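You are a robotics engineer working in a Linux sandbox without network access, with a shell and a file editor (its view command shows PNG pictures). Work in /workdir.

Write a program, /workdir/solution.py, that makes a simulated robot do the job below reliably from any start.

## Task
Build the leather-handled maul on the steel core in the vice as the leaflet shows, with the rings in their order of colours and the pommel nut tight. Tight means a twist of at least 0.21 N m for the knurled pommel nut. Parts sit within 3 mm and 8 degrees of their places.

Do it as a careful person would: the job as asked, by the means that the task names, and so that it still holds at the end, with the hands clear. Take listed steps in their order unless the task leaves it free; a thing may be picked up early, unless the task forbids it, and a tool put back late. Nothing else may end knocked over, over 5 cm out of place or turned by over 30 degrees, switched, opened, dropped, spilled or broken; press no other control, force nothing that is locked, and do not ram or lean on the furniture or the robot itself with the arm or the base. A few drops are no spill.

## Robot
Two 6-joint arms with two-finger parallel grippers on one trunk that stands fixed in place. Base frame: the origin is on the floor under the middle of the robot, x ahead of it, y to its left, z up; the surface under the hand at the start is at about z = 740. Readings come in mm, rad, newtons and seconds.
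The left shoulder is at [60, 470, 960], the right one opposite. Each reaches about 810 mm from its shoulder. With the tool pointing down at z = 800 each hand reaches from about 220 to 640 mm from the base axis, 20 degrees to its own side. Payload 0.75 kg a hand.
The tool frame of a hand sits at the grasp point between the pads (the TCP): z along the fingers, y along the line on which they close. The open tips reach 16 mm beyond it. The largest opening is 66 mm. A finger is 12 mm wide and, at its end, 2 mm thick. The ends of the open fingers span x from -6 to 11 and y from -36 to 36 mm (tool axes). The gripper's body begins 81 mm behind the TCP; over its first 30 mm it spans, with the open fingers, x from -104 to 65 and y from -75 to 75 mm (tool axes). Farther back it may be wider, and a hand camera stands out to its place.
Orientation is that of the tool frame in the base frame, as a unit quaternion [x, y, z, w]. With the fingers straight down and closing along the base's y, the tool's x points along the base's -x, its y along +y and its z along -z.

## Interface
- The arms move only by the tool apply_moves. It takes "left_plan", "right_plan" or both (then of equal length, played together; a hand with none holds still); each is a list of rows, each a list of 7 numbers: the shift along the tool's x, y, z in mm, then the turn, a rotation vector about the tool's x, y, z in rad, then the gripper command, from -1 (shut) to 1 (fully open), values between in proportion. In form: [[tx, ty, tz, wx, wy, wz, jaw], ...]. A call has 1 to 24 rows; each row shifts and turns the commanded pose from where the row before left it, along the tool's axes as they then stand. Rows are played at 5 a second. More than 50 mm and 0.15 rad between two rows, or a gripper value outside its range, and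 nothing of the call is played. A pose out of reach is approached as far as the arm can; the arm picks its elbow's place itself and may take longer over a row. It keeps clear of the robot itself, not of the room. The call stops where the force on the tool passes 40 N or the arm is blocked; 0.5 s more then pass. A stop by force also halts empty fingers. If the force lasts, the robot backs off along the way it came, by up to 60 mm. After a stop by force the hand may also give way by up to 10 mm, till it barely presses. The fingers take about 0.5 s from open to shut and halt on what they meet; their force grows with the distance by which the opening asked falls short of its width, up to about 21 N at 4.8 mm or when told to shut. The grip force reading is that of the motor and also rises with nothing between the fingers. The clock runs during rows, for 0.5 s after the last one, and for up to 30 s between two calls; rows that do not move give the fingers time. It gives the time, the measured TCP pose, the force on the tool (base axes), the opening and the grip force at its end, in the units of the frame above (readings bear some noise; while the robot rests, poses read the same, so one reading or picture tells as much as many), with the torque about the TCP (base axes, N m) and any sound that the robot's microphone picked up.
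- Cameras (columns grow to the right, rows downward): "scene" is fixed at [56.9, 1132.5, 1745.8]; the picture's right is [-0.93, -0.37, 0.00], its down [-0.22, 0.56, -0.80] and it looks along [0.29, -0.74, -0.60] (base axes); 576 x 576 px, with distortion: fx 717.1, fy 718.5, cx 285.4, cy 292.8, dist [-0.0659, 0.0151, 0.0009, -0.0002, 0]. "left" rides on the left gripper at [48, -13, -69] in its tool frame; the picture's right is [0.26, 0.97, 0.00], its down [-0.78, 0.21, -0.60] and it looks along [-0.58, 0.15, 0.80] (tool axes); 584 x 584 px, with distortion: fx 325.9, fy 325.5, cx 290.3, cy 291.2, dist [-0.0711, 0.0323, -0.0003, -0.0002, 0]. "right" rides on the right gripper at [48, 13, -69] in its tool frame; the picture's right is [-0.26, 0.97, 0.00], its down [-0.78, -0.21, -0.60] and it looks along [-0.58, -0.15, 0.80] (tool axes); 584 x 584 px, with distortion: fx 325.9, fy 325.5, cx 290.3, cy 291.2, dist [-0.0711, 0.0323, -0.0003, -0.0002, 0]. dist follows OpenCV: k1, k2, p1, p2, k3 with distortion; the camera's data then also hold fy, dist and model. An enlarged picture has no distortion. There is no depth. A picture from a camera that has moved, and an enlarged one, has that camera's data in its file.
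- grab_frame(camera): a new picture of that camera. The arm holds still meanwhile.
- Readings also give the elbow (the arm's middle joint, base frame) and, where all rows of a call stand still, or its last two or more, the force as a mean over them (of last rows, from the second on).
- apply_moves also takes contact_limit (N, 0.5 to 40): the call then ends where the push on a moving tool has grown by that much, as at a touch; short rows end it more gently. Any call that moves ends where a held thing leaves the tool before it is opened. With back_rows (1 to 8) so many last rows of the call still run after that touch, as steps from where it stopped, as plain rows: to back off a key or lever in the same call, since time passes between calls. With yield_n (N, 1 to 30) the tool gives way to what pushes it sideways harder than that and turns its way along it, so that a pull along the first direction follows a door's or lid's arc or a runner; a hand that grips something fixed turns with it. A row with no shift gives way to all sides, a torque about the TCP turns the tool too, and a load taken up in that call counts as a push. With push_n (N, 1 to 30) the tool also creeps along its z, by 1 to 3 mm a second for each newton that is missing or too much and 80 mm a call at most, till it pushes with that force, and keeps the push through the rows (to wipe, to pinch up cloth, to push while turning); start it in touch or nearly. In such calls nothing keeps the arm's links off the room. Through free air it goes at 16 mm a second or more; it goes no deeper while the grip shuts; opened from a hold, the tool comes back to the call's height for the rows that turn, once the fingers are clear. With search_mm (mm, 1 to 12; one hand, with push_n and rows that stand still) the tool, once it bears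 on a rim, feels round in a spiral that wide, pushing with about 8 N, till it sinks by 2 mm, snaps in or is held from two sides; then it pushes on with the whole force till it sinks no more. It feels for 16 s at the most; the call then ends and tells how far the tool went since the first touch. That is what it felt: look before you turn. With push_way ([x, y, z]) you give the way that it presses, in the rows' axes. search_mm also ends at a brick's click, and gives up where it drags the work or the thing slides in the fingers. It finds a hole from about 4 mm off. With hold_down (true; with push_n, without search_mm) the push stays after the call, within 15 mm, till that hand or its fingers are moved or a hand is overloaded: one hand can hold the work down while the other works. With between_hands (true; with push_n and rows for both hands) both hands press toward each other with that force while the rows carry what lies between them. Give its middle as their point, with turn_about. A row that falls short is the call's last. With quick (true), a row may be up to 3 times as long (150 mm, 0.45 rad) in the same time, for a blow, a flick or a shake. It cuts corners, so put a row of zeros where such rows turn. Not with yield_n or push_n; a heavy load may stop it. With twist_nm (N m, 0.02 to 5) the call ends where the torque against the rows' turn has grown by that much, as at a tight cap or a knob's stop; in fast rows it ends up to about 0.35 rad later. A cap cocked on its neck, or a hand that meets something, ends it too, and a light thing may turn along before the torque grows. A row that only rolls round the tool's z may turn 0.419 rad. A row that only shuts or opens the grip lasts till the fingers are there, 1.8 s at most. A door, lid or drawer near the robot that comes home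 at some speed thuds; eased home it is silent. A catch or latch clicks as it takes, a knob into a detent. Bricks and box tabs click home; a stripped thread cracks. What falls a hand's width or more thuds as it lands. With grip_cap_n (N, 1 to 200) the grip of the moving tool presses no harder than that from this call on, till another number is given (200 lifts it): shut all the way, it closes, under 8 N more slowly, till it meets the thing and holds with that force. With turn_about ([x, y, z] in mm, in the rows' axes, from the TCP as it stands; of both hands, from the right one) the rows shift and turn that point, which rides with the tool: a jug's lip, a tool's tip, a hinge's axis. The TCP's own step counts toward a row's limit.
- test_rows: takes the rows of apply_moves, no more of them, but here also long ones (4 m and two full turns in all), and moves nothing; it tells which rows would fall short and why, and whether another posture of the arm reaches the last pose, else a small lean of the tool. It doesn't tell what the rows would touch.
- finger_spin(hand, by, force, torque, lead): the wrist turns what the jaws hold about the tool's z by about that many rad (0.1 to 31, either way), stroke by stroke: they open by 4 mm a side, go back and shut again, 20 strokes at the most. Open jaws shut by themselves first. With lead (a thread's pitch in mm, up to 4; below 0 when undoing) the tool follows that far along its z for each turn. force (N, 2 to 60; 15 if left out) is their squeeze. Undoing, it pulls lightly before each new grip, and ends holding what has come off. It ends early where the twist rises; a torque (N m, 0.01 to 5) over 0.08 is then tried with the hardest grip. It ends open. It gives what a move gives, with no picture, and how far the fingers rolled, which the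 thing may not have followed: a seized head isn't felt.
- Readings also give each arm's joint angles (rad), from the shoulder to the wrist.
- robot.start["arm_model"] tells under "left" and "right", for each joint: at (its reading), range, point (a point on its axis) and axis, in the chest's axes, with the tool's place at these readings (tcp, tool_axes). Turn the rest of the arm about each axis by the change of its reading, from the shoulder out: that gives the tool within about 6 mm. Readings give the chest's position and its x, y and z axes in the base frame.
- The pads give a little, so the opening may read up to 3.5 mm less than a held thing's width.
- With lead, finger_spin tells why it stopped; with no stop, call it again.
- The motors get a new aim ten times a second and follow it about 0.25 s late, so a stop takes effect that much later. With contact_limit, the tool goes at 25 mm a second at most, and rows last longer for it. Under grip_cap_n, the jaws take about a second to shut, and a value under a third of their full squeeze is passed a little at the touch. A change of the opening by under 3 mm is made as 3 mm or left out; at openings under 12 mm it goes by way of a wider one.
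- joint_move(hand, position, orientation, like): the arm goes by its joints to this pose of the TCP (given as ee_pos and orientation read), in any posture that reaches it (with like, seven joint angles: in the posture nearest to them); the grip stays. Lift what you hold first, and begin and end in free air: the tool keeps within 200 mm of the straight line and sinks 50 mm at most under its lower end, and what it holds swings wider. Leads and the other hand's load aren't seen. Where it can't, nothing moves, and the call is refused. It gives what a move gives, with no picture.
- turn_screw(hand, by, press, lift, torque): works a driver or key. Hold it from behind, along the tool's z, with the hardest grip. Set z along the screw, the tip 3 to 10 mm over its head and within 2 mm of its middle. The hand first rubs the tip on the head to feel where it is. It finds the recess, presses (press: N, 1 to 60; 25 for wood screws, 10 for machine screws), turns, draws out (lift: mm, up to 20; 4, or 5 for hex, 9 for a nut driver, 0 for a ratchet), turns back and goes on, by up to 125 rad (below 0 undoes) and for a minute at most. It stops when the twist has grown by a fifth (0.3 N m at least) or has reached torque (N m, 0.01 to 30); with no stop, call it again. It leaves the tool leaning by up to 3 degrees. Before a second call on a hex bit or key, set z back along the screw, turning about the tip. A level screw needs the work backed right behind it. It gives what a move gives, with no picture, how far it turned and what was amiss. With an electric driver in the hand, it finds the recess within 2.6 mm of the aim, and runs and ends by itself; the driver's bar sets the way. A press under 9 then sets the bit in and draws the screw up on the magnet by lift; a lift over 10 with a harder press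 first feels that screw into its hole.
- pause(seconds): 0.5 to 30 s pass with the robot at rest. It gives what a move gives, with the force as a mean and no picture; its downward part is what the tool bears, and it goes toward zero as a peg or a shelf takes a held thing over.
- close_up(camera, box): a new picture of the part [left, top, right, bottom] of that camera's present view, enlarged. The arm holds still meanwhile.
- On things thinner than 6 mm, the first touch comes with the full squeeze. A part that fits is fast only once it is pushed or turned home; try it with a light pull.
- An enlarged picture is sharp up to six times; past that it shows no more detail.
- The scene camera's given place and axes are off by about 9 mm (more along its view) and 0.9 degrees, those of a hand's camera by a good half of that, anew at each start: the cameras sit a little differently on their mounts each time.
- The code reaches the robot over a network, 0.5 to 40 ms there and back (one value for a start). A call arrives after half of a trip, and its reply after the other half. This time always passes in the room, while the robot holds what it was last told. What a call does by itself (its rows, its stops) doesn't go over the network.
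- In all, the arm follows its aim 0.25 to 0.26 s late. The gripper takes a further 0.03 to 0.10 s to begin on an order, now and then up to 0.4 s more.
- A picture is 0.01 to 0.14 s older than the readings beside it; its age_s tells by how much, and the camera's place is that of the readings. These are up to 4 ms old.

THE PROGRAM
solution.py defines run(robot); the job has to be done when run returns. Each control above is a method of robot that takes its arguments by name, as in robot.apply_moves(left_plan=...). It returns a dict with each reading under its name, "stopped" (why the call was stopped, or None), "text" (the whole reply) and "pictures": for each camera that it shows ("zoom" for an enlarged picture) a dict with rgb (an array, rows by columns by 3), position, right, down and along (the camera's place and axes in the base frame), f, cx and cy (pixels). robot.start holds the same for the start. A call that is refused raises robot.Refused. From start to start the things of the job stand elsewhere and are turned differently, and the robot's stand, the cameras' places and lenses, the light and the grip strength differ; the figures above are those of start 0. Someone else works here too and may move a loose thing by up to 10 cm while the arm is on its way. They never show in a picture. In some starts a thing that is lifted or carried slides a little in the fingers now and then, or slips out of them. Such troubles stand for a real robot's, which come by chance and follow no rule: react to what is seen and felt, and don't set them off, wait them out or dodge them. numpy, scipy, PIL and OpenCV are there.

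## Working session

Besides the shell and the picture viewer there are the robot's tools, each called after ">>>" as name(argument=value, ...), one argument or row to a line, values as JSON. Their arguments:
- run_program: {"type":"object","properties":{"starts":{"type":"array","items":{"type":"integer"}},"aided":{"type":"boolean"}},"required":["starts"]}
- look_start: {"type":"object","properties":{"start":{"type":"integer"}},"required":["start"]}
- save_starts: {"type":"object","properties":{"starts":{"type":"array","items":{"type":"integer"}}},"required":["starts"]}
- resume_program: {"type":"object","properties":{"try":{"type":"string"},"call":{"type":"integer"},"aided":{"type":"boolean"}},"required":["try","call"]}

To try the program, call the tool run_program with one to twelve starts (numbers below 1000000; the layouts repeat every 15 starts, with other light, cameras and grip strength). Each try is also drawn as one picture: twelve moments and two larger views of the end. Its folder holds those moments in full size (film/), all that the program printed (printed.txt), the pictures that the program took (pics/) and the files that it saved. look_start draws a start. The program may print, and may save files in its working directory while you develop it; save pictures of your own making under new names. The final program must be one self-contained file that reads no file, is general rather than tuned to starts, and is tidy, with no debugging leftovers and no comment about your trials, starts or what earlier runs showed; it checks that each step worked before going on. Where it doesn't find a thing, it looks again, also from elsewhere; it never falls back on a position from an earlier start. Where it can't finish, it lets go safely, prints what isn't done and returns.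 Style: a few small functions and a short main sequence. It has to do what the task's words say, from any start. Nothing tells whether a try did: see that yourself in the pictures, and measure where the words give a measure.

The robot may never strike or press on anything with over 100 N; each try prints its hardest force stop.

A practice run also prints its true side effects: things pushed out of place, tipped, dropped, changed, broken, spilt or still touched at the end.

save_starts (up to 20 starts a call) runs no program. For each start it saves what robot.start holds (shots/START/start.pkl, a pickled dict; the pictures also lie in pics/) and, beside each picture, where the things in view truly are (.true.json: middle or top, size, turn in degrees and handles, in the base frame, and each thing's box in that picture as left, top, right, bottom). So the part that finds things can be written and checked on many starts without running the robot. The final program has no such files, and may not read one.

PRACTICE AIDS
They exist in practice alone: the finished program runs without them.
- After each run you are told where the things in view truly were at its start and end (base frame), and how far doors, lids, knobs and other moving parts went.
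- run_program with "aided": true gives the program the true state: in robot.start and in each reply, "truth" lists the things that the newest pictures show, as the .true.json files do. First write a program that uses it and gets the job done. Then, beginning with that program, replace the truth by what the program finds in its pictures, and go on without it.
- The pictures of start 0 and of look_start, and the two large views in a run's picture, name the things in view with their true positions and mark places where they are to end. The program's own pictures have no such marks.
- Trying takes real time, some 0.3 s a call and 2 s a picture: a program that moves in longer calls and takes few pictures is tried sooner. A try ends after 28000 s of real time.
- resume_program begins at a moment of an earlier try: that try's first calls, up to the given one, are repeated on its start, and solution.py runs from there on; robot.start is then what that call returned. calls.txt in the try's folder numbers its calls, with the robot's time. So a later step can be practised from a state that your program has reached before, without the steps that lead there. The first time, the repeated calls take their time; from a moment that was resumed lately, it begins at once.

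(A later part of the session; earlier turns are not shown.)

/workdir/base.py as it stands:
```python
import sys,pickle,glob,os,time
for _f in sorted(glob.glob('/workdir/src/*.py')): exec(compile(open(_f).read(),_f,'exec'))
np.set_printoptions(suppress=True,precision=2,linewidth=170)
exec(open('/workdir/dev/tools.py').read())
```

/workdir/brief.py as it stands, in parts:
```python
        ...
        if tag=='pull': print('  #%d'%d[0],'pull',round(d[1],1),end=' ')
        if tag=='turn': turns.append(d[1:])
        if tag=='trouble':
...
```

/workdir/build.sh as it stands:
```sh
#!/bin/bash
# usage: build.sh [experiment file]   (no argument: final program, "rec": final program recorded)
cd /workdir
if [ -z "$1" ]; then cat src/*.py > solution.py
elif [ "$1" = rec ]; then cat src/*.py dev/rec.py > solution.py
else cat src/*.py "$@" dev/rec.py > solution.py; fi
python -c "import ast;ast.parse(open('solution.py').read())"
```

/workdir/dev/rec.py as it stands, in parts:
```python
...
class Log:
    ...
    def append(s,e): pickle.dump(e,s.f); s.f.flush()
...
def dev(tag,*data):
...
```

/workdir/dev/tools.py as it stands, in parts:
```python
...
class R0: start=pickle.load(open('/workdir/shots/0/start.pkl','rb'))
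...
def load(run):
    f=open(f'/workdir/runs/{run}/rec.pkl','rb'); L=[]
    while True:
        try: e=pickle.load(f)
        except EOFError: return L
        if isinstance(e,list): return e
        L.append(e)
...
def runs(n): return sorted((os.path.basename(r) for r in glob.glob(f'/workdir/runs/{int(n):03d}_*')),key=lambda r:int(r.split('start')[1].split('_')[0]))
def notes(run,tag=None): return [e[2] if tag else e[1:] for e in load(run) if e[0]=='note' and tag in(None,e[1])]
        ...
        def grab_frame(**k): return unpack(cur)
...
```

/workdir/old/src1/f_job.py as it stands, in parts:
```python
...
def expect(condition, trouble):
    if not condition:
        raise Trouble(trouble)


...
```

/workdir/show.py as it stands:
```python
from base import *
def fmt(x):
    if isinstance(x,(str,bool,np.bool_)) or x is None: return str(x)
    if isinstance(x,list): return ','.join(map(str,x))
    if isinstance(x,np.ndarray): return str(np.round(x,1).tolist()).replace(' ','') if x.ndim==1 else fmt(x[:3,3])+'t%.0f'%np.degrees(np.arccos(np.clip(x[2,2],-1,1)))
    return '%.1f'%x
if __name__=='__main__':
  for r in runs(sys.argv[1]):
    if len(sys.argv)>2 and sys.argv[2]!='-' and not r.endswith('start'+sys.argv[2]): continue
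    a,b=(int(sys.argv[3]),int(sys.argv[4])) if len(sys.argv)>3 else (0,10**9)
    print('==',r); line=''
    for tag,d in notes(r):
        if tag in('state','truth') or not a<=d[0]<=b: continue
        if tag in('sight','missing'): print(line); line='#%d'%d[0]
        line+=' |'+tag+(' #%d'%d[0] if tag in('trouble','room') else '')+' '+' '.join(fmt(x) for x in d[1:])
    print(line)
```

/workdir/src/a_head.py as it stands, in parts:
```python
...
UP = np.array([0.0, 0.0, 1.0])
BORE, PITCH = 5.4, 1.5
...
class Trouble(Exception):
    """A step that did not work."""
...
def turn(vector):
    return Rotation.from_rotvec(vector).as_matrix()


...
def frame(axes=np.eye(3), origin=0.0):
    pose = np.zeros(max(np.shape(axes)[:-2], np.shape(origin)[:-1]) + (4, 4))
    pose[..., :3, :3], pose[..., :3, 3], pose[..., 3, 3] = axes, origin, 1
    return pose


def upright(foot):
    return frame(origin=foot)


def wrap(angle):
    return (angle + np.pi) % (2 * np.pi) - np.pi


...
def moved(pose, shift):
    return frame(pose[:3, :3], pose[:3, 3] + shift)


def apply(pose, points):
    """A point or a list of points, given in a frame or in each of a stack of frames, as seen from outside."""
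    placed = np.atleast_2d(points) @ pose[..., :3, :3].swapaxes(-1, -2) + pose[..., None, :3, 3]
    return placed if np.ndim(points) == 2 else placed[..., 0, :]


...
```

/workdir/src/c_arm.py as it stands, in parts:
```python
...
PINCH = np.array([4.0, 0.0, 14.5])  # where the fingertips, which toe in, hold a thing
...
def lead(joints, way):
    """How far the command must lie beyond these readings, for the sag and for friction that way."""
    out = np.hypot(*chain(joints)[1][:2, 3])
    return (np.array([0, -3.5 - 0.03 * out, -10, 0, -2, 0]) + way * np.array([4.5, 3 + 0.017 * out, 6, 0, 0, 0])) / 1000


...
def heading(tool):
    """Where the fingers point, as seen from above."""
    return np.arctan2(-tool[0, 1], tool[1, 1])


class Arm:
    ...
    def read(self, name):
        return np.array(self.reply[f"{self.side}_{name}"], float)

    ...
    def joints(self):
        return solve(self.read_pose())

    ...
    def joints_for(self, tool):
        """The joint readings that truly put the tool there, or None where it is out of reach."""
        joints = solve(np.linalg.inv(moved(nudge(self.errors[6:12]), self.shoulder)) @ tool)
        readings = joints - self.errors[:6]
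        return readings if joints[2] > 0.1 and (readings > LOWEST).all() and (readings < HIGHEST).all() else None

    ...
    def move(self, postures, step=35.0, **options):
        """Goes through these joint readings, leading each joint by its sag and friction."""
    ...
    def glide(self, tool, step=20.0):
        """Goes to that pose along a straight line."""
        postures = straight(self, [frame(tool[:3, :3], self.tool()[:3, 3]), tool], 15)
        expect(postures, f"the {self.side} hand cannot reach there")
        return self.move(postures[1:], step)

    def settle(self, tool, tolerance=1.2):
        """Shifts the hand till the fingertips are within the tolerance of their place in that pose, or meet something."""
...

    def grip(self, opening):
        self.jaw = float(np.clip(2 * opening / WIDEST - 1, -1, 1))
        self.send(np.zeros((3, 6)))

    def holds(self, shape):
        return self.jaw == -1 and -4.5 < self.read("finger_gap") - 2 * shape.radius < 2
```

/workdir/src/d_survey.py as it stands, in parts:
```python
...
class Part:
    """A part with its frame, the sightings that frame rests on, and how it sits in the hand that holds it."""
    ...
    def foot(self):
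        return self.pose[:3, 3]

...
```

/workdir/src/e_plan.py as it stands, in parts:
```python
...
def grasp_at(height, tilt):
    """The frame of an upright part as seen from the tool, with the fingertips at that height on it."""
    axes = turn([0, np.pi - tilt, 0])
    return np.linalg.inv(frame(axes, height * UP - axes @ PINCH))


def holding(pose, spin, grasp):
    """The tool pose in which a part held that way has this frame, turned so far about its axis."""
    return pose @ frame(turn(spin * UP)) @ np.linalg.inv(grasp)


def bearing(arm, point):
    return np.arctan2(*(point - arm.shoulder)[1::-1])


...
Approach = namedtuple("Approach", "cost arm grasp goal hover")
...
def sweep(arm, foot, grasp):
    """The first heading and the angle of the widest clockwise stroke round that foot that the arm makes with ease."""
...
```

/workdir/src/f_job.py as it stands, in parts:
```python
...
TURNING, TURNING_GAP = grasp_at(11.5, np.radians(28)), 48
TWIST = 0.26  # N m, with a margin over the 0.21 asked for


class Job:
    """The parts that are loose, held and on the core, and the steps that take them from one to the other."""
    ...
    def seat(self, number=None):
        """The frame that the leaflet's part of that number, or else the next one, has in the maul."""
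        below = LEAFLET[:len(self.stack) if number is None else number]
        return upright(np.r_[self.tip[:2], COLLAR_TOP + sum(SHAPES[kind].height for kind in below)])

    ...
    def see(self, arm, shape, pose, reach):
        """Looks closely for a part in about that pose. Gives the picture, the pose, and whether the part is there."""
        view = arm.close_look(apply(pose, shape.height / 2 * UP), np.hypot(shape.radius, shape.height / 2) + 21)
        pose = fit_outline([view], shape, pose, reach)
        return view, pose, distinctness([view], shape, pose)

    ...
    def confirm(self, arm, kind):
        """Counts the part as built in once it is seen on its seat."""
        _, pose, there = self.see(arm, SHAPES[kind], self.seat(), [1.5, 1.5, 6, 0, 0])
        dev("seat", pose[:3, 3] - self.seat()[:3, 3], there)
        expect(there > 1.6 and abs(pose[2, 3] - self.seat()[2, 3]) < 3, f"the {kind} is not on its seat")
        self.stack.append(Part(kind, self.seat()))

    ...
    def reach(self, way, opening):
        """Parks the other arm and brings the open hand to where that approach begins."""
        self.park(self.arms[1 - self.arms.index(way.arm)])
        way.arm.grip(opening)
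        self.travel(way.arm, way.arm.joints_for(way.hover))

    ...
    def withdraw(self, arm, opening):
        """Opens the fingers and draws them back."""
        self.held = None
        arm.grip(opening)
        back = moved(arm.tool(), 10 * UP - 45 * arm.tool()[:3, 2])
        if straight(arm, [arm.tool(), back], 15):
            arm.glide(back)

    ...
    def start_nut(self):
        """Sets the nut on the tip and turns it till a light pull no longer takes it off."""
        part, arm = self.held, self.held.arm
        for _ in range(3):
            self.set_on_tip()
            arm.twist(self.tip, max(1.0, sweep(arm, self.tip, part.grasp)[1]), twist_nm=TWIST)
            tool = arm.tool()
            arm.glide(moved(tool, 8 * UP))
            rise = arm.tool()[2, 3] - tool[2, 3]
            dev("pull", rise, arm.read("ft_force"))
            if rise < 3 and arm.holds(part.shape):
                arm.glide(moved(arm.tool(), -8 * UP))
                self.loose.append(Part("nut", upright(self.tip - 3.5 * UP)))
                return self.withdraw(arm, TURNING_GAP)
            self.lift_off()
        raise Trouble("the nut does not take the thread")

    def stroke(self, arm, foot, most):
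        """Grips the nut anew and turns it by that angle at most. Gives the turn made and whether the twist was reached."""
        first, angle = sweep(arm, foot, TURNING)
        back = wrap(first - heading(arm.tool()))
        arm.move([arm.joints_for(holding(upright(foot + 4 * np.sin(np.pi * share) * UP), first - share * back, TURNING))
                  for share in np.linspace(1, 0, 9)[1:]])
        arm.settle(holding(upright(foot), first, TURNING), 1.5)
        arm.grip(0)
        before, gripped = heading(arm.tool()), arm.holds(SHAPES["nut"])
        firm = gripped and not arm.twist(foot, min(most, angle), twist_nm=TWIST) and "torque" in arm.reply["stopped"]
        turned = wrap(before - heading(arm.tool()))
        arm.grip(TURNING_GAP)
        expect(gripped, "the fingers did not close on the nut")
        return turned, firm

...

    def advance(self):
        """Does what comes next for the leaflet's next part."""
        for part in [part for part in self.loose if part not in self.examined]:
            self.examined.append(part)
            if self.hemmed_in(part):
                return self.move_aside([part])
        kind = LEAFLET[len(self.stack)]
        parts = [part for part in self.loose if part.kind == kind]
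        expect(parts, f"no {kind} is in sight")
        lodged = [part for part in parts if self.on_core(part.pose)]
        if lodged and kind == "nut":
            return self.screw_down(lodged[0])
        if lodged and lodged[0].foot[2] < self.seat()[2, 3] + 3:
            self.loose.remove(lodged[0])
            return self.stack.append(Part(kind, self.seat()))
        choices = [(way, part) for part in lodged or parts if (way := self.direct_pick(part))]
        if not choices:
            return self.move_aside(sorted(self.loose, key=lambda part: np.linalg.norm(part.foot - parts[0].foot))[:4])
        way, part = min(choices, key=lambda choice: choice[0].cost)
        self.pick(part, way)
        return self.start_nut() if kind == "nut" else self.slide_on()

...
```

```bash
cd /workdir && for i in 12 13 14; do echo "--- $i"; cat dev/e_nut$i.py; done; cat dev/helpers.py | head -40; ls runs | awk -F_ '{print $1}' | uniq | tr '\n' ' '; grep -l "yaw" runs/*/printed.txt | head
```

```text
--- 12
def run(robot):
    arms,P,tip=restore(robot,'015_start4'); a=arms[1]; a.jaw=.5
    c=np.array([468.3,-123.8,972]); T=holding(c,np.arctan2(*(c-a.shoulder)[1::-1]),np.radians(20))
    a.move([a.joints_for(moved(T,30*UP))]); line(a,T); a.settle(T); print(a.grip(0)); a.grip(50); line(a,moved(T,40*UP)); robot.grab_frame(camera='scene'); print(zs(robot))
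    p=next(p for p in P if p.kind=='nut'); stack=[]; z=COLLAR_TOP
    for k in LEAFLET[:11]: stack.append(Part(k,np.r_[tip[:2],z])); z+=SHAPES[k].height
    pts=obstacles(tip,stack); t=np.radians(28); g=9; w=44
    x=approach(a,p.foot+g*UP,t,35,45,w,pts); y=approach(a,np.r_[tip[:2],tip[2]+g],t,17,0,w,obstacles(tip-20*UP,[]))
    a.grip(w); travel(a,x.hover,w,obstacles(tip,stack+[p]))
    robot.note('table',(robot.n+2,'nut',p.foot)); v=zoom(a,p.foot+12*UP,45)
    goal=moved(x.goal,[1,1,0]); line(a,moved(goal,6*UP)); a.settle(moved(goal,6*UP),2); line(a,goal); a.settle(goal,1.2)
    gap=a.grip(0); T=a.tool(); foot=apply(np.linalg.inv(T),p.foot+[1,1,0]); foot[1]=0; axis=T[2,:3]; print('gap',gap,f(foot),a.read('grip_force'))
    line(a,moved(goal,15*UP)); line(a,x.hover); robot.note('lift',(robot.n+2,'nut',foot,axis)); zoom(a,apply(a.tool(),foot+axis*12),45)
    travel(a,y.hover,gap,pts,foot+circle(15,0,8))
    robot.note('hover',(robot.n+2,'nut',foot,axis)); v=zoom(a,tip+16*UP,42); print(nut(robot,a),f(apply(a.tool(),foot)),f(tip))
    T=y.hover; above=moved(T,tip+[.5,1,4]-apply(T,foot)); line(a,above); a.settle(above,1.5); print(robot.n,nut(robot,a),f(apply(a.tool(),foot)-tip))
    a.send(np.zeros((3,6)),push_n=5,search_mm=4,push_way=(-a.tool()[2,:3]).tolist()); print(a.reply['stopped'],a.reply.get('the right tool went since the first touch'))
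    print(robot.n,nut(robot,a),f(apply(a.tool(),foot)-tip),a.read('ft_force'),a.read('moment'))
    if a.read('finger_gap')<10: return
    c=np.r_[tip[:2]+[.8,.7],apply(a.tool(),PINCH)[2]+2]; spin(a,c,-.9,6); a.grip(44); radial=np.arctan2(*(c-a.shoulder)[1::-1])
    def pose(h): 
        R=pointing(radial+np.radians(h),0); return frame(R,c-R@[1,0,14.5])
    line(a,moved(a.tool(),25*UP)); a.move([a.joints_for(moved(pose(110),25*UP))]); line(a,pose(110))
    for k in range(14):
        a.move([a.joints_for(pose(110))]); a.settle(pose(110),1); a.grip(0); n=nut(robot,a); robot.grab_frame(camera='scene'); print(k,n[::2],zs(robot),end=' | ')
        if n[0]<=978: a.grip(44); break
        spin(a,c,-3.8,8); a.grip(44); c[2]-=.9
    print('CALL',robot.n+437,c)
--- 13
def run(robot):
    arms,P,tip=restore(robot,'015_start4'); b,a=arms; a.jaw=.33
    c=np.array([468.3,-123.8,976.3]); radial=np.arctan2(*(c-a.shoulder)[1::-1]); t=np.radians(28)
    def see(tag):
        robot.grab_frame(camera='scene'); n=[t for t in robot.truth if 'nut' in t['name']][0]; print(tag,round(apply(a.tool(),[11,0,16])[2]-976.3,1),zs(robot)[7:],int(n['yaw']),end=' | ')
    def pose(h,z): return holding(c+z*UP,radial+np.radians(h),t)
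    def swing(h,z):
        h0=np.degrees(np.arctan2(*a.tool()[1::-1,2])-radial)
        a.move([a.joints_for(pose(x,z)) for x in np.linspace(h0,h,8)[1:]]); a.settle(pose(h,z),1)
    see('0'); line(a,moved(a.tool(),30*UP)); see('up'); a.grip(33); see('jaw'); a.grip(48)
    a.move([a.joints_for(pose(55,50))]); see('tilt')
    for k in range(7):
        swing(55,18); see('swing'); line(a,pose(55,14)); a.settle(pose(55,14),1); a.grip(0); see('grip')
        ok=spin(a,np.r_[c[:2],990],-1.92,12,twist_nm=.2); see('spin' if ok else 'STOP'); a.grip(48); see('open'); print()
--- 14
def run(robot):
    arms,P,tip=restore(robot,'015_start4'); b,a=arms; a.jaw=.45
    c=np.array([468.3,-123.8,976.3]); radial=np.arctan2(*(c-a.shoulder)[1::-1]); t=np.radians(28)
    def see(tag):
        robot.grab_frame(camera='scene'); n=[t for t in robot.truth if 'nut' in t['name']][0]; u=[t for t in robot.truth if 'butt' in t['name']][0]; print(tag,zs(robot)[7:],int(n['yaw']),int(u['yaw']),end=' | ')
    def pose(h,z):
        R=pointing(radial+np.radians(h),0); return frame(R,c+z*UP-R@[1.5,0,14.5])
    see('0'); line(a,moved(a.tool(),40*UP)); see('up'); a.move([PARK]); see('park'); robot.pause(seconds=20); see('wait')
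    a.move([a.joints_for(pose(0,40))]); line(a,pose(0,11)); a.settle(pose(0,11),1); see('back'); a.grip(0); see('grip')
    def roll(by,n):
        print()
        for i in range(n):
            a.send(np.array([[0,0,0,0,0,by],[0]*6,[0]*6])); see(int(100*a.read('moment')[2]))
    roll(.05,8); a.grip(48); a.settle(pose(-50,11),1); a.grip(0); roll(-.12,18); a.grip(48); see('open'); a.grip(0); roll(.12,18)
def zoom(arm,point,half):
    v=arm.look(); u=v.pixels(point); w=half*v.scale(point); u=np.clip(u,w,584-w)
    return arm.look(np.clip(np.r_[u-w,u+w],0,584))
def travel(arm,pose,w,pts,load=None):
    way,room=route(arm,arm.joints(),arm.joints_for(pose),w,pts,load)
    if room<8: print('room',f(room),len(way))
    if not arm.move(way): print('STOP',arm.reply['stopped'])
def line(arm,b,step=20,**k):
    s=straight(arm,[frame(b[:3,:3],arm.tool()[:3,3]),b],15)
    if not arm.move(s[1:] if s else [arm.joints_for(b)],step,**k): print('STOP',arm.reply['stopped'])
def nut(robot,a):
    a.look(); t=[t for t in robot.truth if 'nut' in t['name']]
    return (t[0]['foot_top_z'][0],t[0]['centre'][:2],t[0].get('yaw'),t[0].get('tilt')) if t else None
def state(robot,a):
    n=nut(robot,a); b=[t for t in robot.truth if 'butt' in t['name']]
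    return int(n[2]),(int(b[0]['centre'][2])%10,int(b[0]['yaw']),b[0]['tilt']) if b else None
def spin(a,c,by,count=12,**k):
    T=a.tool(); way=[a.joints_for(frame(turn(h*UP),c+h*UP*1.5/2/np.pi)@moved(T,-c)) for h in np.linspace(0,by,count+1)[1:]]
    return a.move(way,**k)
def watcher(b,tip,dist=190):
    c=tip-20*UP; h=np.arctan2(*(c-b.shoulder)[1::-1]); d=np.array([np.cos(h),np.sin(h),0])
    R=pointing(h,np.radians(28)); T=frame(R,c-dist*d-R@b.mount[:3,3]); q=b.joints_for(T); b.move([q])
    v=b.look(); u=v.pixels(tip-25*UP); return np.r_[u-48,u+48]
def zs(robot,x=465,y=-130): return ''.join(str(int(z)%10) for z in sorted(t['centre'][2] for t in robot.truth if abs(t['centre'][0]-x)<3 and abs(t['centre'][1]-y)<3))
002 003 004 005 006 007 010 011 012 013 014 015 016 017 018 019 020 021 022 023 024 025 026 027 028 029 030 031 032 033 034 035 036 037 038 039 040 041 042 runs/002_start0/printed.txt
runs/016_start2/printed.txt
runs/017_start4/printed.txt
```

```bash
cd /workdir && for n in 027 028 029 030 031 032; do for d in runs/${n}_*; do echo "== $d"; head -c 1500 $d/printed.txt | tail -n 12 | cut -c1-700; done; done 2>/dev/null | head -70; grep -n "def restore" -A12 dev/*.py | head -30
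```

```text
== runs/027_start4
(-78, (1, -26, 0))
[153.27943708 389.82715666 249.27943708 485.82715666]
0 -78 (1, -26, 0); pause -78 (1, -26, 0); pause -78 (1, -26, 0); pause -78 (1, -26, 0); back -78 (2, -26, 0); grip -79 (2, -26, 0); spin -133 (2, -26, 0); spin 173 (2, -26, 0); open 173 (2, -26, 0); back 173 (2, -26, 0); grip 171 (2, -26, 0); spin 116 (2, -29, 0); spin 97 (2, -33, 0); open 97 (2, -33, 0); back 97 (2, -33, 0); grip 97 (2, -33, 0); spin 95 (2, -34, 0); open 95 (2, -34, 0); 
== runs/028_start4
0 5.5 881604815919 -1.8 | up 5.5 881604815919 -1.8 | over 25.3 881604826029 0.4 | 16 14.1 881604826029 1.7 | 13 8.6 881604826029 1.1 | 11 4.4 881604826029 1.1 | 9 4.2 881604826029 1.5 | 8 3.2 881604826029 0.0 | 7 2.7 881604826029 1.3 | 6 0.8 881604826029 0.5 | 5 1.1 881604826029 0.9 | 4 1.0 881604826029 0.7 | 3 -0.3 881604826029 4.9 | 2 -0.6 881604826029 6.7 | up -0.6 881604826029 6.7 | wait -0.6 881604826029 6.7 | wait -0.6 881604826029 6.7 | wait -0.6 881604826029 6.7 | 
== runs/029_start4
34.8
88160481591
gap 29.3 [9.1, 0.0, 21.9] 33.4
(1004.0, [460.0, -131.0], 105.0, 1) [462.5, -124.3, 1004.1] [467.5, -124.5, 988.7]
29 (991.0, [466.0, -129.0], 105.0, 0) [1.4, 1.6, 3.3]
None [-0.3, -0.2, -0.3]
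31 (986.0, [465.0, -130.0], 107.0, 0) [0.6, 1.2, -2.9] [1.8 0.1 3. ] [ 0.18 -0.14 -0.05]
0 (985.0, 57.0) 881604815917 | 1 (985.0, -161.0) 881604815916 | 2 (984.0, -20.0) 881604815915 | 3 (983.0, 125.0) 881604815914 | 4 (982.0, -91.0) 881604815913 | 5 (981.0, 52.0) 881604815912 | 6 (980.0, -166.0) 881604815911 | 7 (979.0, -22.0) 881604815911 | 8 (978.0, 126.0) 881604815910 | CALL 582 [ 468.33703704 -123.76296296  989.58809883]
== runs/030_start4
0 10.8 15910 126 | up 34.0 15910 126 | jaw 35.5 15910 126 | tilt 42.7 15910 126 | swing 13.1 15910 126 | grip 8.6 15910 125 | spin 7.9 15919 15 | open 8.9 15919 15 | 
swing 13.2 15919 15 | grip 8.9 15919 15 | spin 7.7 15919 -91 | open 8.9 15919 -91 | 
swing 12.9 15919 -91 | grip 10.0 15919 -94 | spin 9.5 15918 155 | open 11.2 15918 155 | 
swing 15.1 15918 155 | grip 8.7 15918 154 | spin 8.2 15918 44 | open 10.2 15918 44 | 
swing 13.6 15918 44 | grip 9.1 15918 44 | STOP 9.3 26918 4 | open 9.3 26918 4 | 
swing 15.7 26918 4 | grip 8.2 26918 4 | STOP 8.3 26918 4 | open 8.2 26918 4 | 
swing 13.7 26918 4 | grip 8.6 26918 4 | STOP 8.6 26918 4 | open 8.4 26918 4 | 
== runs/031_start4
0 26918 4 -26 | up 26918 4 -26 | park 6918 4 -26 | wait 6918 4 -26 | back 26918 4 -26 | grip 26918 4 -26 | 
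33 26918 4 -26 | 33 26918 4 -26 | 27 26918 4 -26 | 23 26918 4 -26 | 20 26918 4 -26 | 11 26918 4 -26 | 17 26918 4 -26 | 39 26918 4 -26 | 
-37 26918 5 -25 | -27 26918 5 -24 | -27 26918 6 -24 | -7 26918 6 -24 | -39 26918 6 -24 | -36 26918 7 -23 | -28 26918 8 -22 | -18 26918 8 -22 | -15 26918 8 -22 | -48 26918 9 -21 | -34 26918 10 -20 | -17 26918 10 -20 | -26 26918 11 -20 | -39 26918 11 -19 | -4 26918 12 -19 | -2 26918 12 -19 | -2 26918 12 -19 | -8 26918 12 -19 | open 26918 12 -19 | 
7 26918 12 -19 | 9 26918 12 -19 | 7 26918 12 -19 | 4 26918 12 -19 | 0 26918 12 -19 | 2 26918 12 -19 | 6 26918 12 -19 | 7 26918 12 -19 | 4 26918 12 -19 | 5 26918 12 -19 | 7 26918 12 -19 | 4 26918 12 -19 | 2 26918 12 -19 | 7 26918 12 -19 | 6 26918 12 -19 | 6 26918 12 -19 | 3 26918 12 -19 | 5 26918 12 -19 | 
== runs/032_start0
Trouble: the washer did not come up
Trouble: no teal ring is in sight
Trouble: no teal ring is in sight
Trouble: the fingers did not close on the nut
Trouble: no nut is in sight
Trouble: no nut is in sight
Trouble: no nut is in sight
Trouble: no nut is in sight
Stopped: no nut is in sight. Not done: nut.
```

```bash
cd /workdir && sed -n '408,418p' runs/042_start21/calls.txt | cut -c1-150; cat > dev/resume.py <<'E'
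import pickle
def restore(robot,run,call):
    f=open(f'/workdir/runs/{run}/rec.pkl','rb'); L=[]
    while True:
        try: L.append(pickle.load(f))
        except EOFError: break
    st=[e[2] for e in L if e[0]=='note' and e[1]=='state' and e[2][0]<=call][-1][1]
    s0=dict(L[0][2]); s0['pictures']={k:{**p,'rgb':cv2.imdecode(p['rgb'],1)} for k,p in s0['pictures'].items()}
    now=robot.start; robot.start=s0; J=Job(robot)
    J.tip=st[2]; J.loose=[Part(*p) for p in st[1]]; J.stack=[Part(*p) for p in st[3]]
    for a,e in zip(J.arms,st[0]): a.errors=e; a.reply=now; a.ahead=lead(a.joints(),a.way); a.jaw=float(np.clip(2*a.read('finger_gap')/66-1,-1,1))
    return J
def yaws(robot):
    robot.grab_frame(camera='scene'); return [int(t['yaw']) for k in('nut','butt') for t in robot.truth if k in t['name']]
E
cat > dev/e_tq1.py <<'E'
def run(robot):
    J=restore(robot,'042_start21',412); a=J.arms[1]; J.loose=[]; foot=J.seat()[:3,3]
    def goto(grasp,h):
        first,angle=sweep(a,foot,TURNING); goal=holding(upright(foot),h,grasp); up=moved(a.tool(),35*UP); a.glide(up)
        a.move([a.joints_for(moved(goal,35*UP))]); a.glide(goal); a.settle(goal,1)
    def steps(n,by):
        out=[]
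        for i in range(n):
            tool=moved(a.tool(),-foot) if i==0 else tool
            q=a.joints_for(frame(turn(-by*(i+1)*UP),foot)@tool); a.move([q]); out.append(a.read('moment')[2])
            if n>20: out[-1]=(int(100*out[-1]),*yaws(robot))
        return out
    b=bearing(a,foot); print(yaws(robot))
    for k in range(2):
        goto(TURNING,b+.9); a.grip(0); print(steps(22,.08)); a.grip(48)
    goto(TURNING,b+.9); print('free',np.int32(100*np.array(steps(12,.15))))
    for tilt,h,back,off in((28,11.5,0,.3),(28,7,0,.3),(45,9,0,.3),(50,10,5,.3),(60,10,6,1.0),(75,10,12,1.3)):
        g=grasp_at(h,np.radians(tilt)); g=moved(g,[0,0,-back]); g=g@upright(-(apply(np.linalg.inv(g),PINCH-back*UP)[2]-h)*-UP)
        if any(a.joints_for(holding(upright(foot+z*UP),b+off-t,g)) is None for z in(0,35) for t in(0,.35,.7)): print(tilt,'no reach'); continue
        goto(g,b+off); free=np.array(steps(4,.17)); goto(g,b+off); a.grip(0); m=np.array(steps(14,.05))
        print(tilt,h,back,'low %.1f'%(apply(a.tool(),[11,0,16])[2]-foot[2]),'gap %.1f'%a.read('finger_gap'),'free',np.int32(100*free),np.int32(100*m),yaws(robot)); a.grip(48)
E
./build.sh dev/resume.py dev/e_tq1.py
```

```text
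408 994.0 s apply_moves
409 998.3 s apply_moves
410 999.6 s apply_moves
411 1004.3 s apply_moves
412 1005.6 s apply_moves
413 1009.9 s apply_moves
414 1011.2 s apply_moves
415 1015.9 s apply_moves
416 1017.2 s apply_moves
417 1021.6 s apply_moves
418 1022.9 s apply_moves
```

>>> resume_program(
  try="042_start21",
  call=412,
  aided=true,
)

```text
start 21: the program ran to its end; ended at 1405 s after 317 calls; force stops 1, the hardest at 40 N; side effects: none; picture: runs/043_start21/film.png
truly, at the start (base frame, mm): wide brass washer middle [502.0, 198.0, 744.0], turned -154.0 degrees; maul head middle [534.0, 77.0, 775.0], turned 142.0 degrees; tapered brass ferrule middle [420.0, -192.0, 748.0], turned -96.0 degrees; leather handle ring middle [454.0, -260.0, 747.0], turned -37.0 degrees; leather handle ring middle [364.0, 97.0, 747.0], turned -129.0 degrees; leather handle ring middle [431.0, 89.0, 747.0], turned 91.0 degrees; leather handle ring middle [499.0, -170.0, 747.0], turned 21.0 degrees; leather handle ring middle [368.0, 318.0, 747.0], turned 7.0 degrees; leather handle ring middle [379.0, -2.0, 747.0], turned 161.0 degrees; leather handle ring middle [424.0, 351.0, 747.0], turned -164.0 degrees; steel butt ring middle [591.0, -133.0, 745.0], turned -136.0 degrees; knurled pommel nut middle [571.0, -55.0, 751.0], turned 62.0 degrees
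truly, at the end (base frame, mm): wide brass washer middle [465.0, -30.0, 778.0], turned 142.0 degrees; maul head middle [465.0, -30.0, 818.0], turned 129.0 degrees; tapered brass ferrule middle [465.0, -30.0, 861.0], turned -26.0 degrees; leather handle ring middle [465.0, -30.0, 959.0], turned -11.0 degrees; leather handle ring middle [465.0, -30.0, 890.0], turned -141.0 degrees; leather handle ring middle [465.0, -30.0, 932.0], turned 57.0 degrees; leather handle ring middle [465.0, -30.0, 918.0], turned 35.0 degrees; leather handle ring middle [465.0, -30.0, 904.0], turned 22.0 degrees; leather handle ring middle [465.0, -30.0, 945.0], turned 170.0 degrees; leather handle ring middle [465.0, -30.0, 876.0], turned 144.0 degrees; steel butt ring middle [465.0, -30.0, 971.0], turned -116.0 degrees; knurled pommel nut middle [465.0, -30.0, 988.0], turned -13.0 degrees; maul leaflet middle [784.0, -30.0, 873.0], turned -90.0 degrees
[145, -115]
[(8, 141, -115), (6, 136, -115), (11, 131, -115), (10, 127, -115), (6, 122, -115), (10, 118, -115), (6, 113, -115), (7, 108, -115), (7, 104, -115), (3, 99, -115), (9, 95, -115), (6, 90, -115), (4, 85, -115), (8, 80, -115), (1, 76, -115), (4, 72, -115), (4, 67, -115), (2, 63, -115), (7, 58, -115), (8, 53, -115), (5, 49, -115), (8, 44, -115)]
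[(5, 37, -115), (4, 32, -115), (8, 27, -115), (5, 23, -115), (10, 18, -115), (5, 14, -115), (9, 9, -115), (6, 5, -115), (7, 0, -115), (7, -4, -115), (4, -9, -115), (5, -12, -115), (6, -12, -115), (2, -12, -115), (33, -12, -115), (21, -12, -115), (24, -12, -115), (16, -12, -115), (14, -12, -115), (5, -12, -115), (20, -12, -115), (31, -12, -115)]
free [ 5  7  6  2 -2  3  3  3  3  5  0  3]
28 11.5 0 low 7.1 gap 29.3 free [4 0 1 2] [22 31 28 21 19 14 13 10  4  2  1 28 30 31] [-13, -115]
28 7 0 low 3.1 gap 29.3 free [2 5 2 1] [17 30 31 26 21 17 12  7  6 -4  1 30 26 28] [-13, -116]
45 9 0 low 4.2 gap 29.3 free [3 4 2 2] [13 23 26 26 22 15 15  3 11 -5  5 30 28 26] [-13, -116]
50 10 5 low 0.8 gap 29.3 free [ 3  1 -2  2] [16 21 17  8 14 12  3  5  6  3  8 19 28 31] [-13, -116]
60 10 6 low 1.4 gap 28.8 free [4 7 9 5] [11 11  6 15 18 24 18 24 28 22 19  9 10 -2] [-13, -116]
75 10 12 low -0.6 gap 26.6 free [4 4 6 0] [16 -5  3  5 11 21 19 32 31 14 15 27 28 10] [-13, -116]
```

```bash
cd /workdir && python - <<'E'
p='src/c_arm.py'; s=open(p).read()
s=s.replace('''    def grip(self, opening):''','''    def twist_felt(self, point, angle):
        """Turns the tool on by a small angle and gives the torque against it about that upright, in N m."""
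        self.twist(point, angle)
        return (self.read("moment") + np.cross(self.tool()[:3, 3] - point, self.read("ft_force")) / 1000)[2]

    def grip(self, opening):''')
open(p,'w').write(s)

p='src/f_job.py'; s=open(p).read()
s=s.replace('''TWIST = 0.26  # N m, with a margin over the 0.21 asked for
''','''SEATED, TIGHT, AMPLE = 0.2, 0.24, 0.3  # N m: the nut has met its seat; 0.21 with a margin; no more is needed
''')
s=s.replace("twist_nm=TWIST)\n            tool = arm.tool()","twist_nm=SEATED)\n            tool = arm.tool()")
a=s.index("    def stroke(self"); b=s.index("    def advance(self")
s=s[:a]+'''    def swing_back(self, arm, foot):
        """Takes the open fingers round the nut to where a stroke begins. Gives the angle of that stroke."""
        first, angle = sweep(arm, foot, TURNING)
        back = wrap(first - heading(arm.tool()))
        arm.move([arm.joints_for(holding(upright(foot + 4 * np.sin(np.pi * share) * UP), first - share * back, TURNING))
                  for share in np.linspace(1, 0, 9)[1:]])
        arm.settle(holding(upright(foot), first, TURNING), 1.5)
        return angle

    def stroke(self, arm, nut):
        """Grips the nut anew and turns it as far as the arm can. True where it may have met its seat."""
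        angle = self.swing_back(arm, nut.foot)
        arm.grip(0)
        expect(arm.holds(nut.shape), "the fingers did not close on the nut")
        before = heading(arm.tool())
        free = arm.twist(nut.foot, angle, twist_nm=SEATED)
        dev("turn", wrap(before - heading(arm.tool())), not free, nut.foot[2])
        nut.foot[2] = max(nut.foot[2] - wrap(before - heading(arm.tool())) * PITCH / (2 * np.pi), self.seat()[2, 3])
        arm.grip(TURNING_GAP)
        return not free or nut.foot[2] == self.seat()[2, 3]

    def tighten(self, arm, nut):
        """Turns the nut in small steps, since a weak grip rides over its knurls. Gives the greatest twist on it."""
        self.swing_back(arm, nut.foot)
        friction, twist = np.median([arm.twist_felt(nut.foot, 0.07) for _ in range(3)]), 0
        arm.grip(0)
        expect(arm.holds(nut.shape), "the fingers did not close on the nut")
        for _ in range(12):
            twist = max(twist, arm.twist_felt(nut.foot, 0.055) - friction)
            if twist > AMPLE:
                break
        arm.grip(TURNING_GAP)
        dev("tight", twist, friction, arm.read("grip_force"))
        return twist

    def screw_down(self, nut):
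        """Runs the nut down the thread and tightens it till the full twist has been felt twice."""
        arm = max(self.arms, key=lambda arm: sweep(arm, self.seat()[:3, 3], TURNING)[1] + sweep(arm, nut.foot, TURNING)[1])
        goal = holding(nut.pose, sweep(arm, nut.foot, TURNING)[0], TURNING)
        self.reach(Approach(0, arm, TURNING, goal, moved(goal, 10 * UP - 45 * goal[:3, 2])), TURNING_GAP)
        self.loose.remove(nut)
        _, pose, there = self.see(arm, nut.shape, nut.pose, [1.5, 1.5, 4, 0, 0])
        dev("nut", pose[:3, 3] - self.tip, there)
        expect(there > 1.6, "the nut is not on the core")
        arm.glide(goal)
        twists = [0, 0]
        try:
            for _ in range(50):
                if twists[-1] > SEATED or self.stroke(arm, nut):
                    twists.append(self.tighten(arm, nut))
                if sorted(twists)[-2] > TIGHT or len(twists) > 14:
                    break
        finally:
            self.withdraw(arm, TURNING_GAP)
        self.confirm(arm, "nut")
        expect(sorted(twists)[-2] > TIGHT, "the nut is not tight")

'''+s[b:]
open(p,'w').write(s)
E
grep -n "confirm" src/f_job.py
```

```text
89:    def confirm(self, arm, kind):
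277:                return self.confirm(arm, part.kind)
352:        self.confirm(arm, "nut")
```

```bash
cd /workdir && python - <<'E'
p='src/f_job.py'; s=open(p).read()
s=s.replace('''        self.loose.remove(nut)
        _, pose, there = self.see(arm, nut.shape, nut.pose, [1.5, 1.5, 4, 0, 0])
        dev("nut", pose[:3, 3] - self.tip, there)
        expect(there > 1.6, "the nut is not on the core")
''','''        _, pose, there = self.see(arm, nut.shape, nut.pose, [1.5, 1.5, 4, 0, 0])
        dev("nut", pose[:3, 3] - self.tip, there)
        if there < 1.6:
            self.loose.remove(nut)
            raise Trouble("the nut is not on the core")
''')
s=s.replace('''        self.confirm(arm, "nut")
        expect(sorted(twists)[-2] > TIGHT, "the nut is not tight")
''','''        expect(sorted(twists)[-2] > TIGHT, "the nut is not tight")
        print(f"The nut took a twist of {max(twists):.2f} N m.")
        self.loose.remove(nut)
        self.confirm(arm, "nut")
''')
open(p,'w').write(s)
p='brief.py'; s=open(p).read()
s=s.replace("        if tag=='turn':","        if tag=='tight': print('tight %.2f(%.2f)'%d[1:3],end=' ')\n        if tag=='turn':")
open(p,'w').write(s)
E
cat > dev/e_tq2.py <<'E'
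def run(robot):
    J=restore(robot,'042_start21',412); a=J.arms[1]; nut=Part('nut',moved(J.seat(),.6*UP)); J.loose=[nut]
    J.withdraw(a,48); J.screw_down(nut); print(len(J.stack),yaws(robot))
E
./build.sh dev/resume.py dev/e_tq2.py
```

```text
(no output)
```

>>> resume_program(
  try="042_start21",
  call=412,
  aided=true,
)

```text
start 21: the program ran to its end; ended at 1119 s after 68 calls; force stops 0; side effects: none; picture: runs/044_start21/film.png
truly, at the start (base frame, mm): wide brass washer middle [502.0, 198.0, 744.0], turned -154.0 degrees; maul head middle [534.0, 77.0, 775.0], turned 142.0 degrees; tapered brass ferrule middle [420.0, -192.0, 748.0], turned -96.0 degrees; leather handle ring middle [454.0, -260.0, 747.0], turned -37.0 degrees; leather handle ring middle [364.0, 97.0, 747.0], turned -129.0 degrees; leather handle ring middle [431.0, 89.0, 747.0], turned 91.0 degrees; leather handle ring middle [499.0, -170.0, 747.0], turned 21.0 degrees; leather handle ring middle [368.0, 318.0, 747.0], turned 7.0 degrees; leather handle ring middle [379.0, -2.0, 747.0], turned 161.0 degrees; leather handle ring middle [424.0, 351.0, 747.0], turned -164.0 degrees; steel butt ring middle [591.0, -133.0, 745.0], turned -136.0 degrees; knurled pommel nut middle [571.0, -55.0, 751.0], turned 62.0 degrees
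truly, at the end (base frame, mm): wide brass washer middle [465.0, -30.0, 778.0], turned 142.0 degrees; maul head middle [465.0, -30.0, 818.0], turned 130.0 degrees; tapered brass ferrule middle [465.0, -30.0, 861.0], turned -26.0 degrees; leather handle ring middle [465.0, -30.0, 959.0], turned -11.0 degrees; leather handle ring middle [465.0, -30.0, 890.0], turned -140.0 degrees; leather handle ring middle [465.0, -30.0, 932.0], turned 57.0 degrees; leather handle ring middle [465.0, -30.0, 918.0], turned 35.0 degrees; leather handle ring middle [465.0, -30.0, 904.0], turned 23.0 degrees; leather handle ring middle [465.0, -30.0, 945.0], turned 171.0 degrees; leather handle ring middle [465.0, -30.0, 876.0], turned 144.0 degrees; steel butt ring middle [465.0, -30.0, 971.0], turned -115.0 degrees; knurled pommel nut middle [465.0, -30.0, 988.0], turned -13.0 degrees; maul leaflet middle [784.0, -30.0, 873.0], turned -90.0 degrees
The nut took a twist of 0.30 N m.
12 [-13, -115]
```

```bash
cd /workdir && python - <<'E'
from base import *
for t,d in notes('044_start21'):
    if t in('turn','tight','nut','seat'): print(t,d)
E
```

```text
nut (6, array([ -0.16,  -0.67, -10.42]), np.float32(2.4027421))
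turn (11, np.float64(1.9113632426109577), False, np.float64(976.9))
turn (16, np.float64(1.917430191537644), False, np.float64(976.4436956378414))
tight (36, np.float64(0.20427273202118146), np.float64(0.07968367332444887), array(0.))
tight (57, np.float64(0.2898038042289548), np.float64(0.08677071147061576), array(0.1))
tight (64, np.float64(0.3000815957477562), np.float64(0.04372127645322247), array(0.))
seat (67, array([-0.35, -1.56,  0.9 ]), np.float32(2.7321393))
```

```bash
cd /workdir && python - <<'E'
from base import *
G={}
for n in range(32,43):
  for r in runs(n):
    try: L=[e for e in load(r) if e[0]!='note']
    except Exception as e: continue
    for s in('left','right'):
        g=[e[2][s+'_grip_force'] for e in L if s+'_grip_force' in e[2] and e[2][s+'_grip_force']>10]
        if g: G.setdefault(int(r.split('start')[1].split('_')[0]),{})[s[0]]=round(float(np.median(g)))
print(sorted(G.items()))
E
python show.py 42 17 60 150 | cut -c1-400
```

```text
[(0, {'l': 21, 'r': 21}), (1, {'l': 22, 'r': 22}), (2, {'l': 33, 'r': 33}), (3, {'l': 32, 'r': 32}), (4, {'l': 33, 'r': 33}), (5, {'l': 30, 'r': 30}), (6, {'l': 33, 'r': 33}), (7, {'l': 25, 'r': 25}), (8, {'l': 28, 'r': 28}), (9, {'l': 22, 'r': 22}), (10, {'l': 33, 'r': 33}), (11, {'l': 26, 'r': 26}), (12, {'l': 28, 'r': 28}), (13, {'l': 29, 'r': 29}), (14, {'l': 33, 'r': 33}), (17, {'l': 33, 'r': 33}), (18, {'l': 33, 'r': 33}), (21, {'l': 20, 'r': 20}), (23, {'l': 32, 'r': 32}), (24, {'l': 26, 'r': 26}), (28, {'l': 22, 'r': 22})]
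== 042_start17
 |grasp [0.3,0.5,0.2] -0.0 3.3 |at [-0.7,-0.7,3.0] |in [-0.5,1.3,-57.7] |grasp [-0.1,0.1,0.0] -0.0 2.4 |end 0.3  |seat [-0.0,0.5,-0.0] 2.7
#77 |sight head [0.8,0.4] 5.4 1.0 |pick l 50.0 [-0.1,0.0,-1.2] -1.5 |grasp [-0.2,-0.0,-0.2] 0.6 2.5 |at [-0.2,-0.7,4.9] |in [0.7,-0.1,-24.6] |grasp [-0.3,-0.0,0.0] 0.8 3.5 |short 14.7 |end 8.4  |seat [0.5,0.3,-0.5] 4.4
#101 |sight ferrule [0.2,-0.1] 2.8 1.0 |pick l 50.0 [1.0,0.0,-0.6] -1.1 |grasp [-0.1,0.5,-0.5] -0.3 2.8 |at [0.1,1.0,4.8] |in [-0.3,1.1,-74.7] |grasp [0.2,-0.0,0.1] -1.4 2.5 |end 2.5  |seat [-1.2,0.5,0.6] 2.4
#121 |sight brown ring [-0.1,0.8] 3.1 1.0 |pick l 40.0 [0.2,0.0,-0.1] -1.2 |grasp [1.2,0.3,1.0] 0.3 3.3 |at [1.1,0.3,3.1] |in [1.9,-1.4,-8.1] |more 11.7 |more 13.8 |more 14.7 |more 14.7 |grasp [-2.6,0.2,0.9] 13.0 2.4 |room #147 0.8 4.0 |grasp [-0.4,-0.4,0.0] -4.1 3.8
```

```bash
cd /workdir && cat calls.py | head -20; python show.py 41 3 555 590 | cut -c1-500; python calls.py 41 3 566 577 | cut -c1-200
```

```text
from base import *
r=runs(sys.argv[1]); r=r[0] if sys.argv[2]=='-' else [x for x in r if x.endswith('start'+sys.argv[2])][0]; a,b=int(sys.argv[3]),int(sys.argv[4])
LL=load(r); L=[e for e in LL if e[0]!='note']; S=[e[2] for e in LL if e[0]=='note' and e[1]=='state']
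class R: start=unpack(L[0][2])
A={s:Arm(R,s) for s in('left','right')}
for i,(n,k,rep) in enumerate(L):
    if not a<=i<=b: continue
    st=([s for s in S if s[0]<=i] or S)[-1 if any(s[0]<=i for s in S) else 0][1]
    if n!='apply_moves': print(i,n,k); continue
    side='left' if 'left_plan' in k else 'right'; arm=A[side]; arm.reply=rep; arm.errors=st[0][side=='right']; rows=np.array(k[side+'_plan'])
    print(i,side[0],len(rows),'j%.2f'%rows[-1,6],{x:y for x,y in k.items() if x in('search_mm','twist_nm')} or '','t%.0f'%rep['clock'],'pinch',np.round(apply(arm.tool(),PINCH),1),'h%.0f'%np.degrees(heading(arm.tool())),'F',arm.read('ft_force').round(),'M',arm.read('moment').round(2),'gap %.1f g%.0f'%(arm.read('finger_gap'),arm.read('grip_force')),rep['stopped'] or '',rep.get('sound') or '')
print('tip',st[2])
== 041_start3
 |seat [0.3,-0.2,0.5] 3.0
#561 |sight black ring [1.3,0.1] 4.5 1.0 |pick r -55.0 [1.3,0.0,-0.1] -1.8 |grasp [0.1,-0.0,-0.3] -0.6 5.6 |put 11.9 [291.5,-189.1,742.9] 0.5 |room #574 -0.6 8.0
#580 |sight black ring [-1.2,-0.8] 3.8 1.0 |pick l 40.0 [-0.2,0.0,-0.1] -1.8 |grasp [-0.1,-0.2,-0.4] 0.0 4.0
566 r 5 j-1.00  t1309 pinch [ 286.9 -164.8  776.2] h47 F [ 3.  1. -2.] M [ 0.05 -0.01  0.01] gap 30.2 g32  
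567 r 9 j-1.00  t1312 pinch [ 282.2 -192.8  826.4] h41 F [ 2.  2. -3.] M [-0.06 -0.05 -0.03] gap 29.9 g32  
568 r 24 j-1.00  t1319 pinch [ 289.7 -191.   952.7] h50 F [-3. -4.  0.] M [-0.04  0.05  0.  ] gap 29.9 g32  
569 r 8 j-1.00  t1321 pinch [ 289.2 -189.7  794.6] h50 F [1. 1. 0.] M [-0.06  0.   -0.01] gap 29.9 g32  
570 close_up {'camera': 'right', 'box': [160, 116, 403, 359]}
571 r 6 j-1.00  t1323 pinch [ 288.5 -188.3  754.5] h50 F [-2. -3.  2.] M [-0.02  0.06  0.01] gap 29.9 g32  
572 r 4 j-1.00  t1324 pinch [ 291.  -189.6  748.5] h50 F [-3. -2.  1.] M [-0.06  0.05  0.03] gap 29.9 g32  
573 r 3 j0.33  t1326 pinch [ 291.3 -189.5  748.5] h50 F [-1. -4.  1.] M [ 0.02  0.01 -0.03] gap 43.9 g0  
574 r 7 j0.33  t1328 pinch [ 310.8 -166.7  790.1] h50 F [-3. -4.  0.] M [ 0.07 -0.04  0.04] gap 43.9 g0  
575 r 24 j0.33  t1333 pinch [ 262.6 -471.1 1138.8] h-3 F [-0.  1.  2.] M [-0.02  0.06 -0.04] gap 43.9 g0  
576 r 3 j0.33  t1334 pinch [ 262.  -471.8 1138.7] h-3 F [ 2. -1.  2.] M [0.04 0.05 0.04] gap 43.9 g0  
577 l 3 j0.33  t1335 pinch [ 259.9  477.5 1138.3] h-3 F [ 1. -0.  1.] M [0.   0.05 0.03] gap 42.8 g0  
tip [468.91 -28.28 989.15]
```

```bash
cd /workdir && ./build.sh rec
```

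```text
(no output)
```

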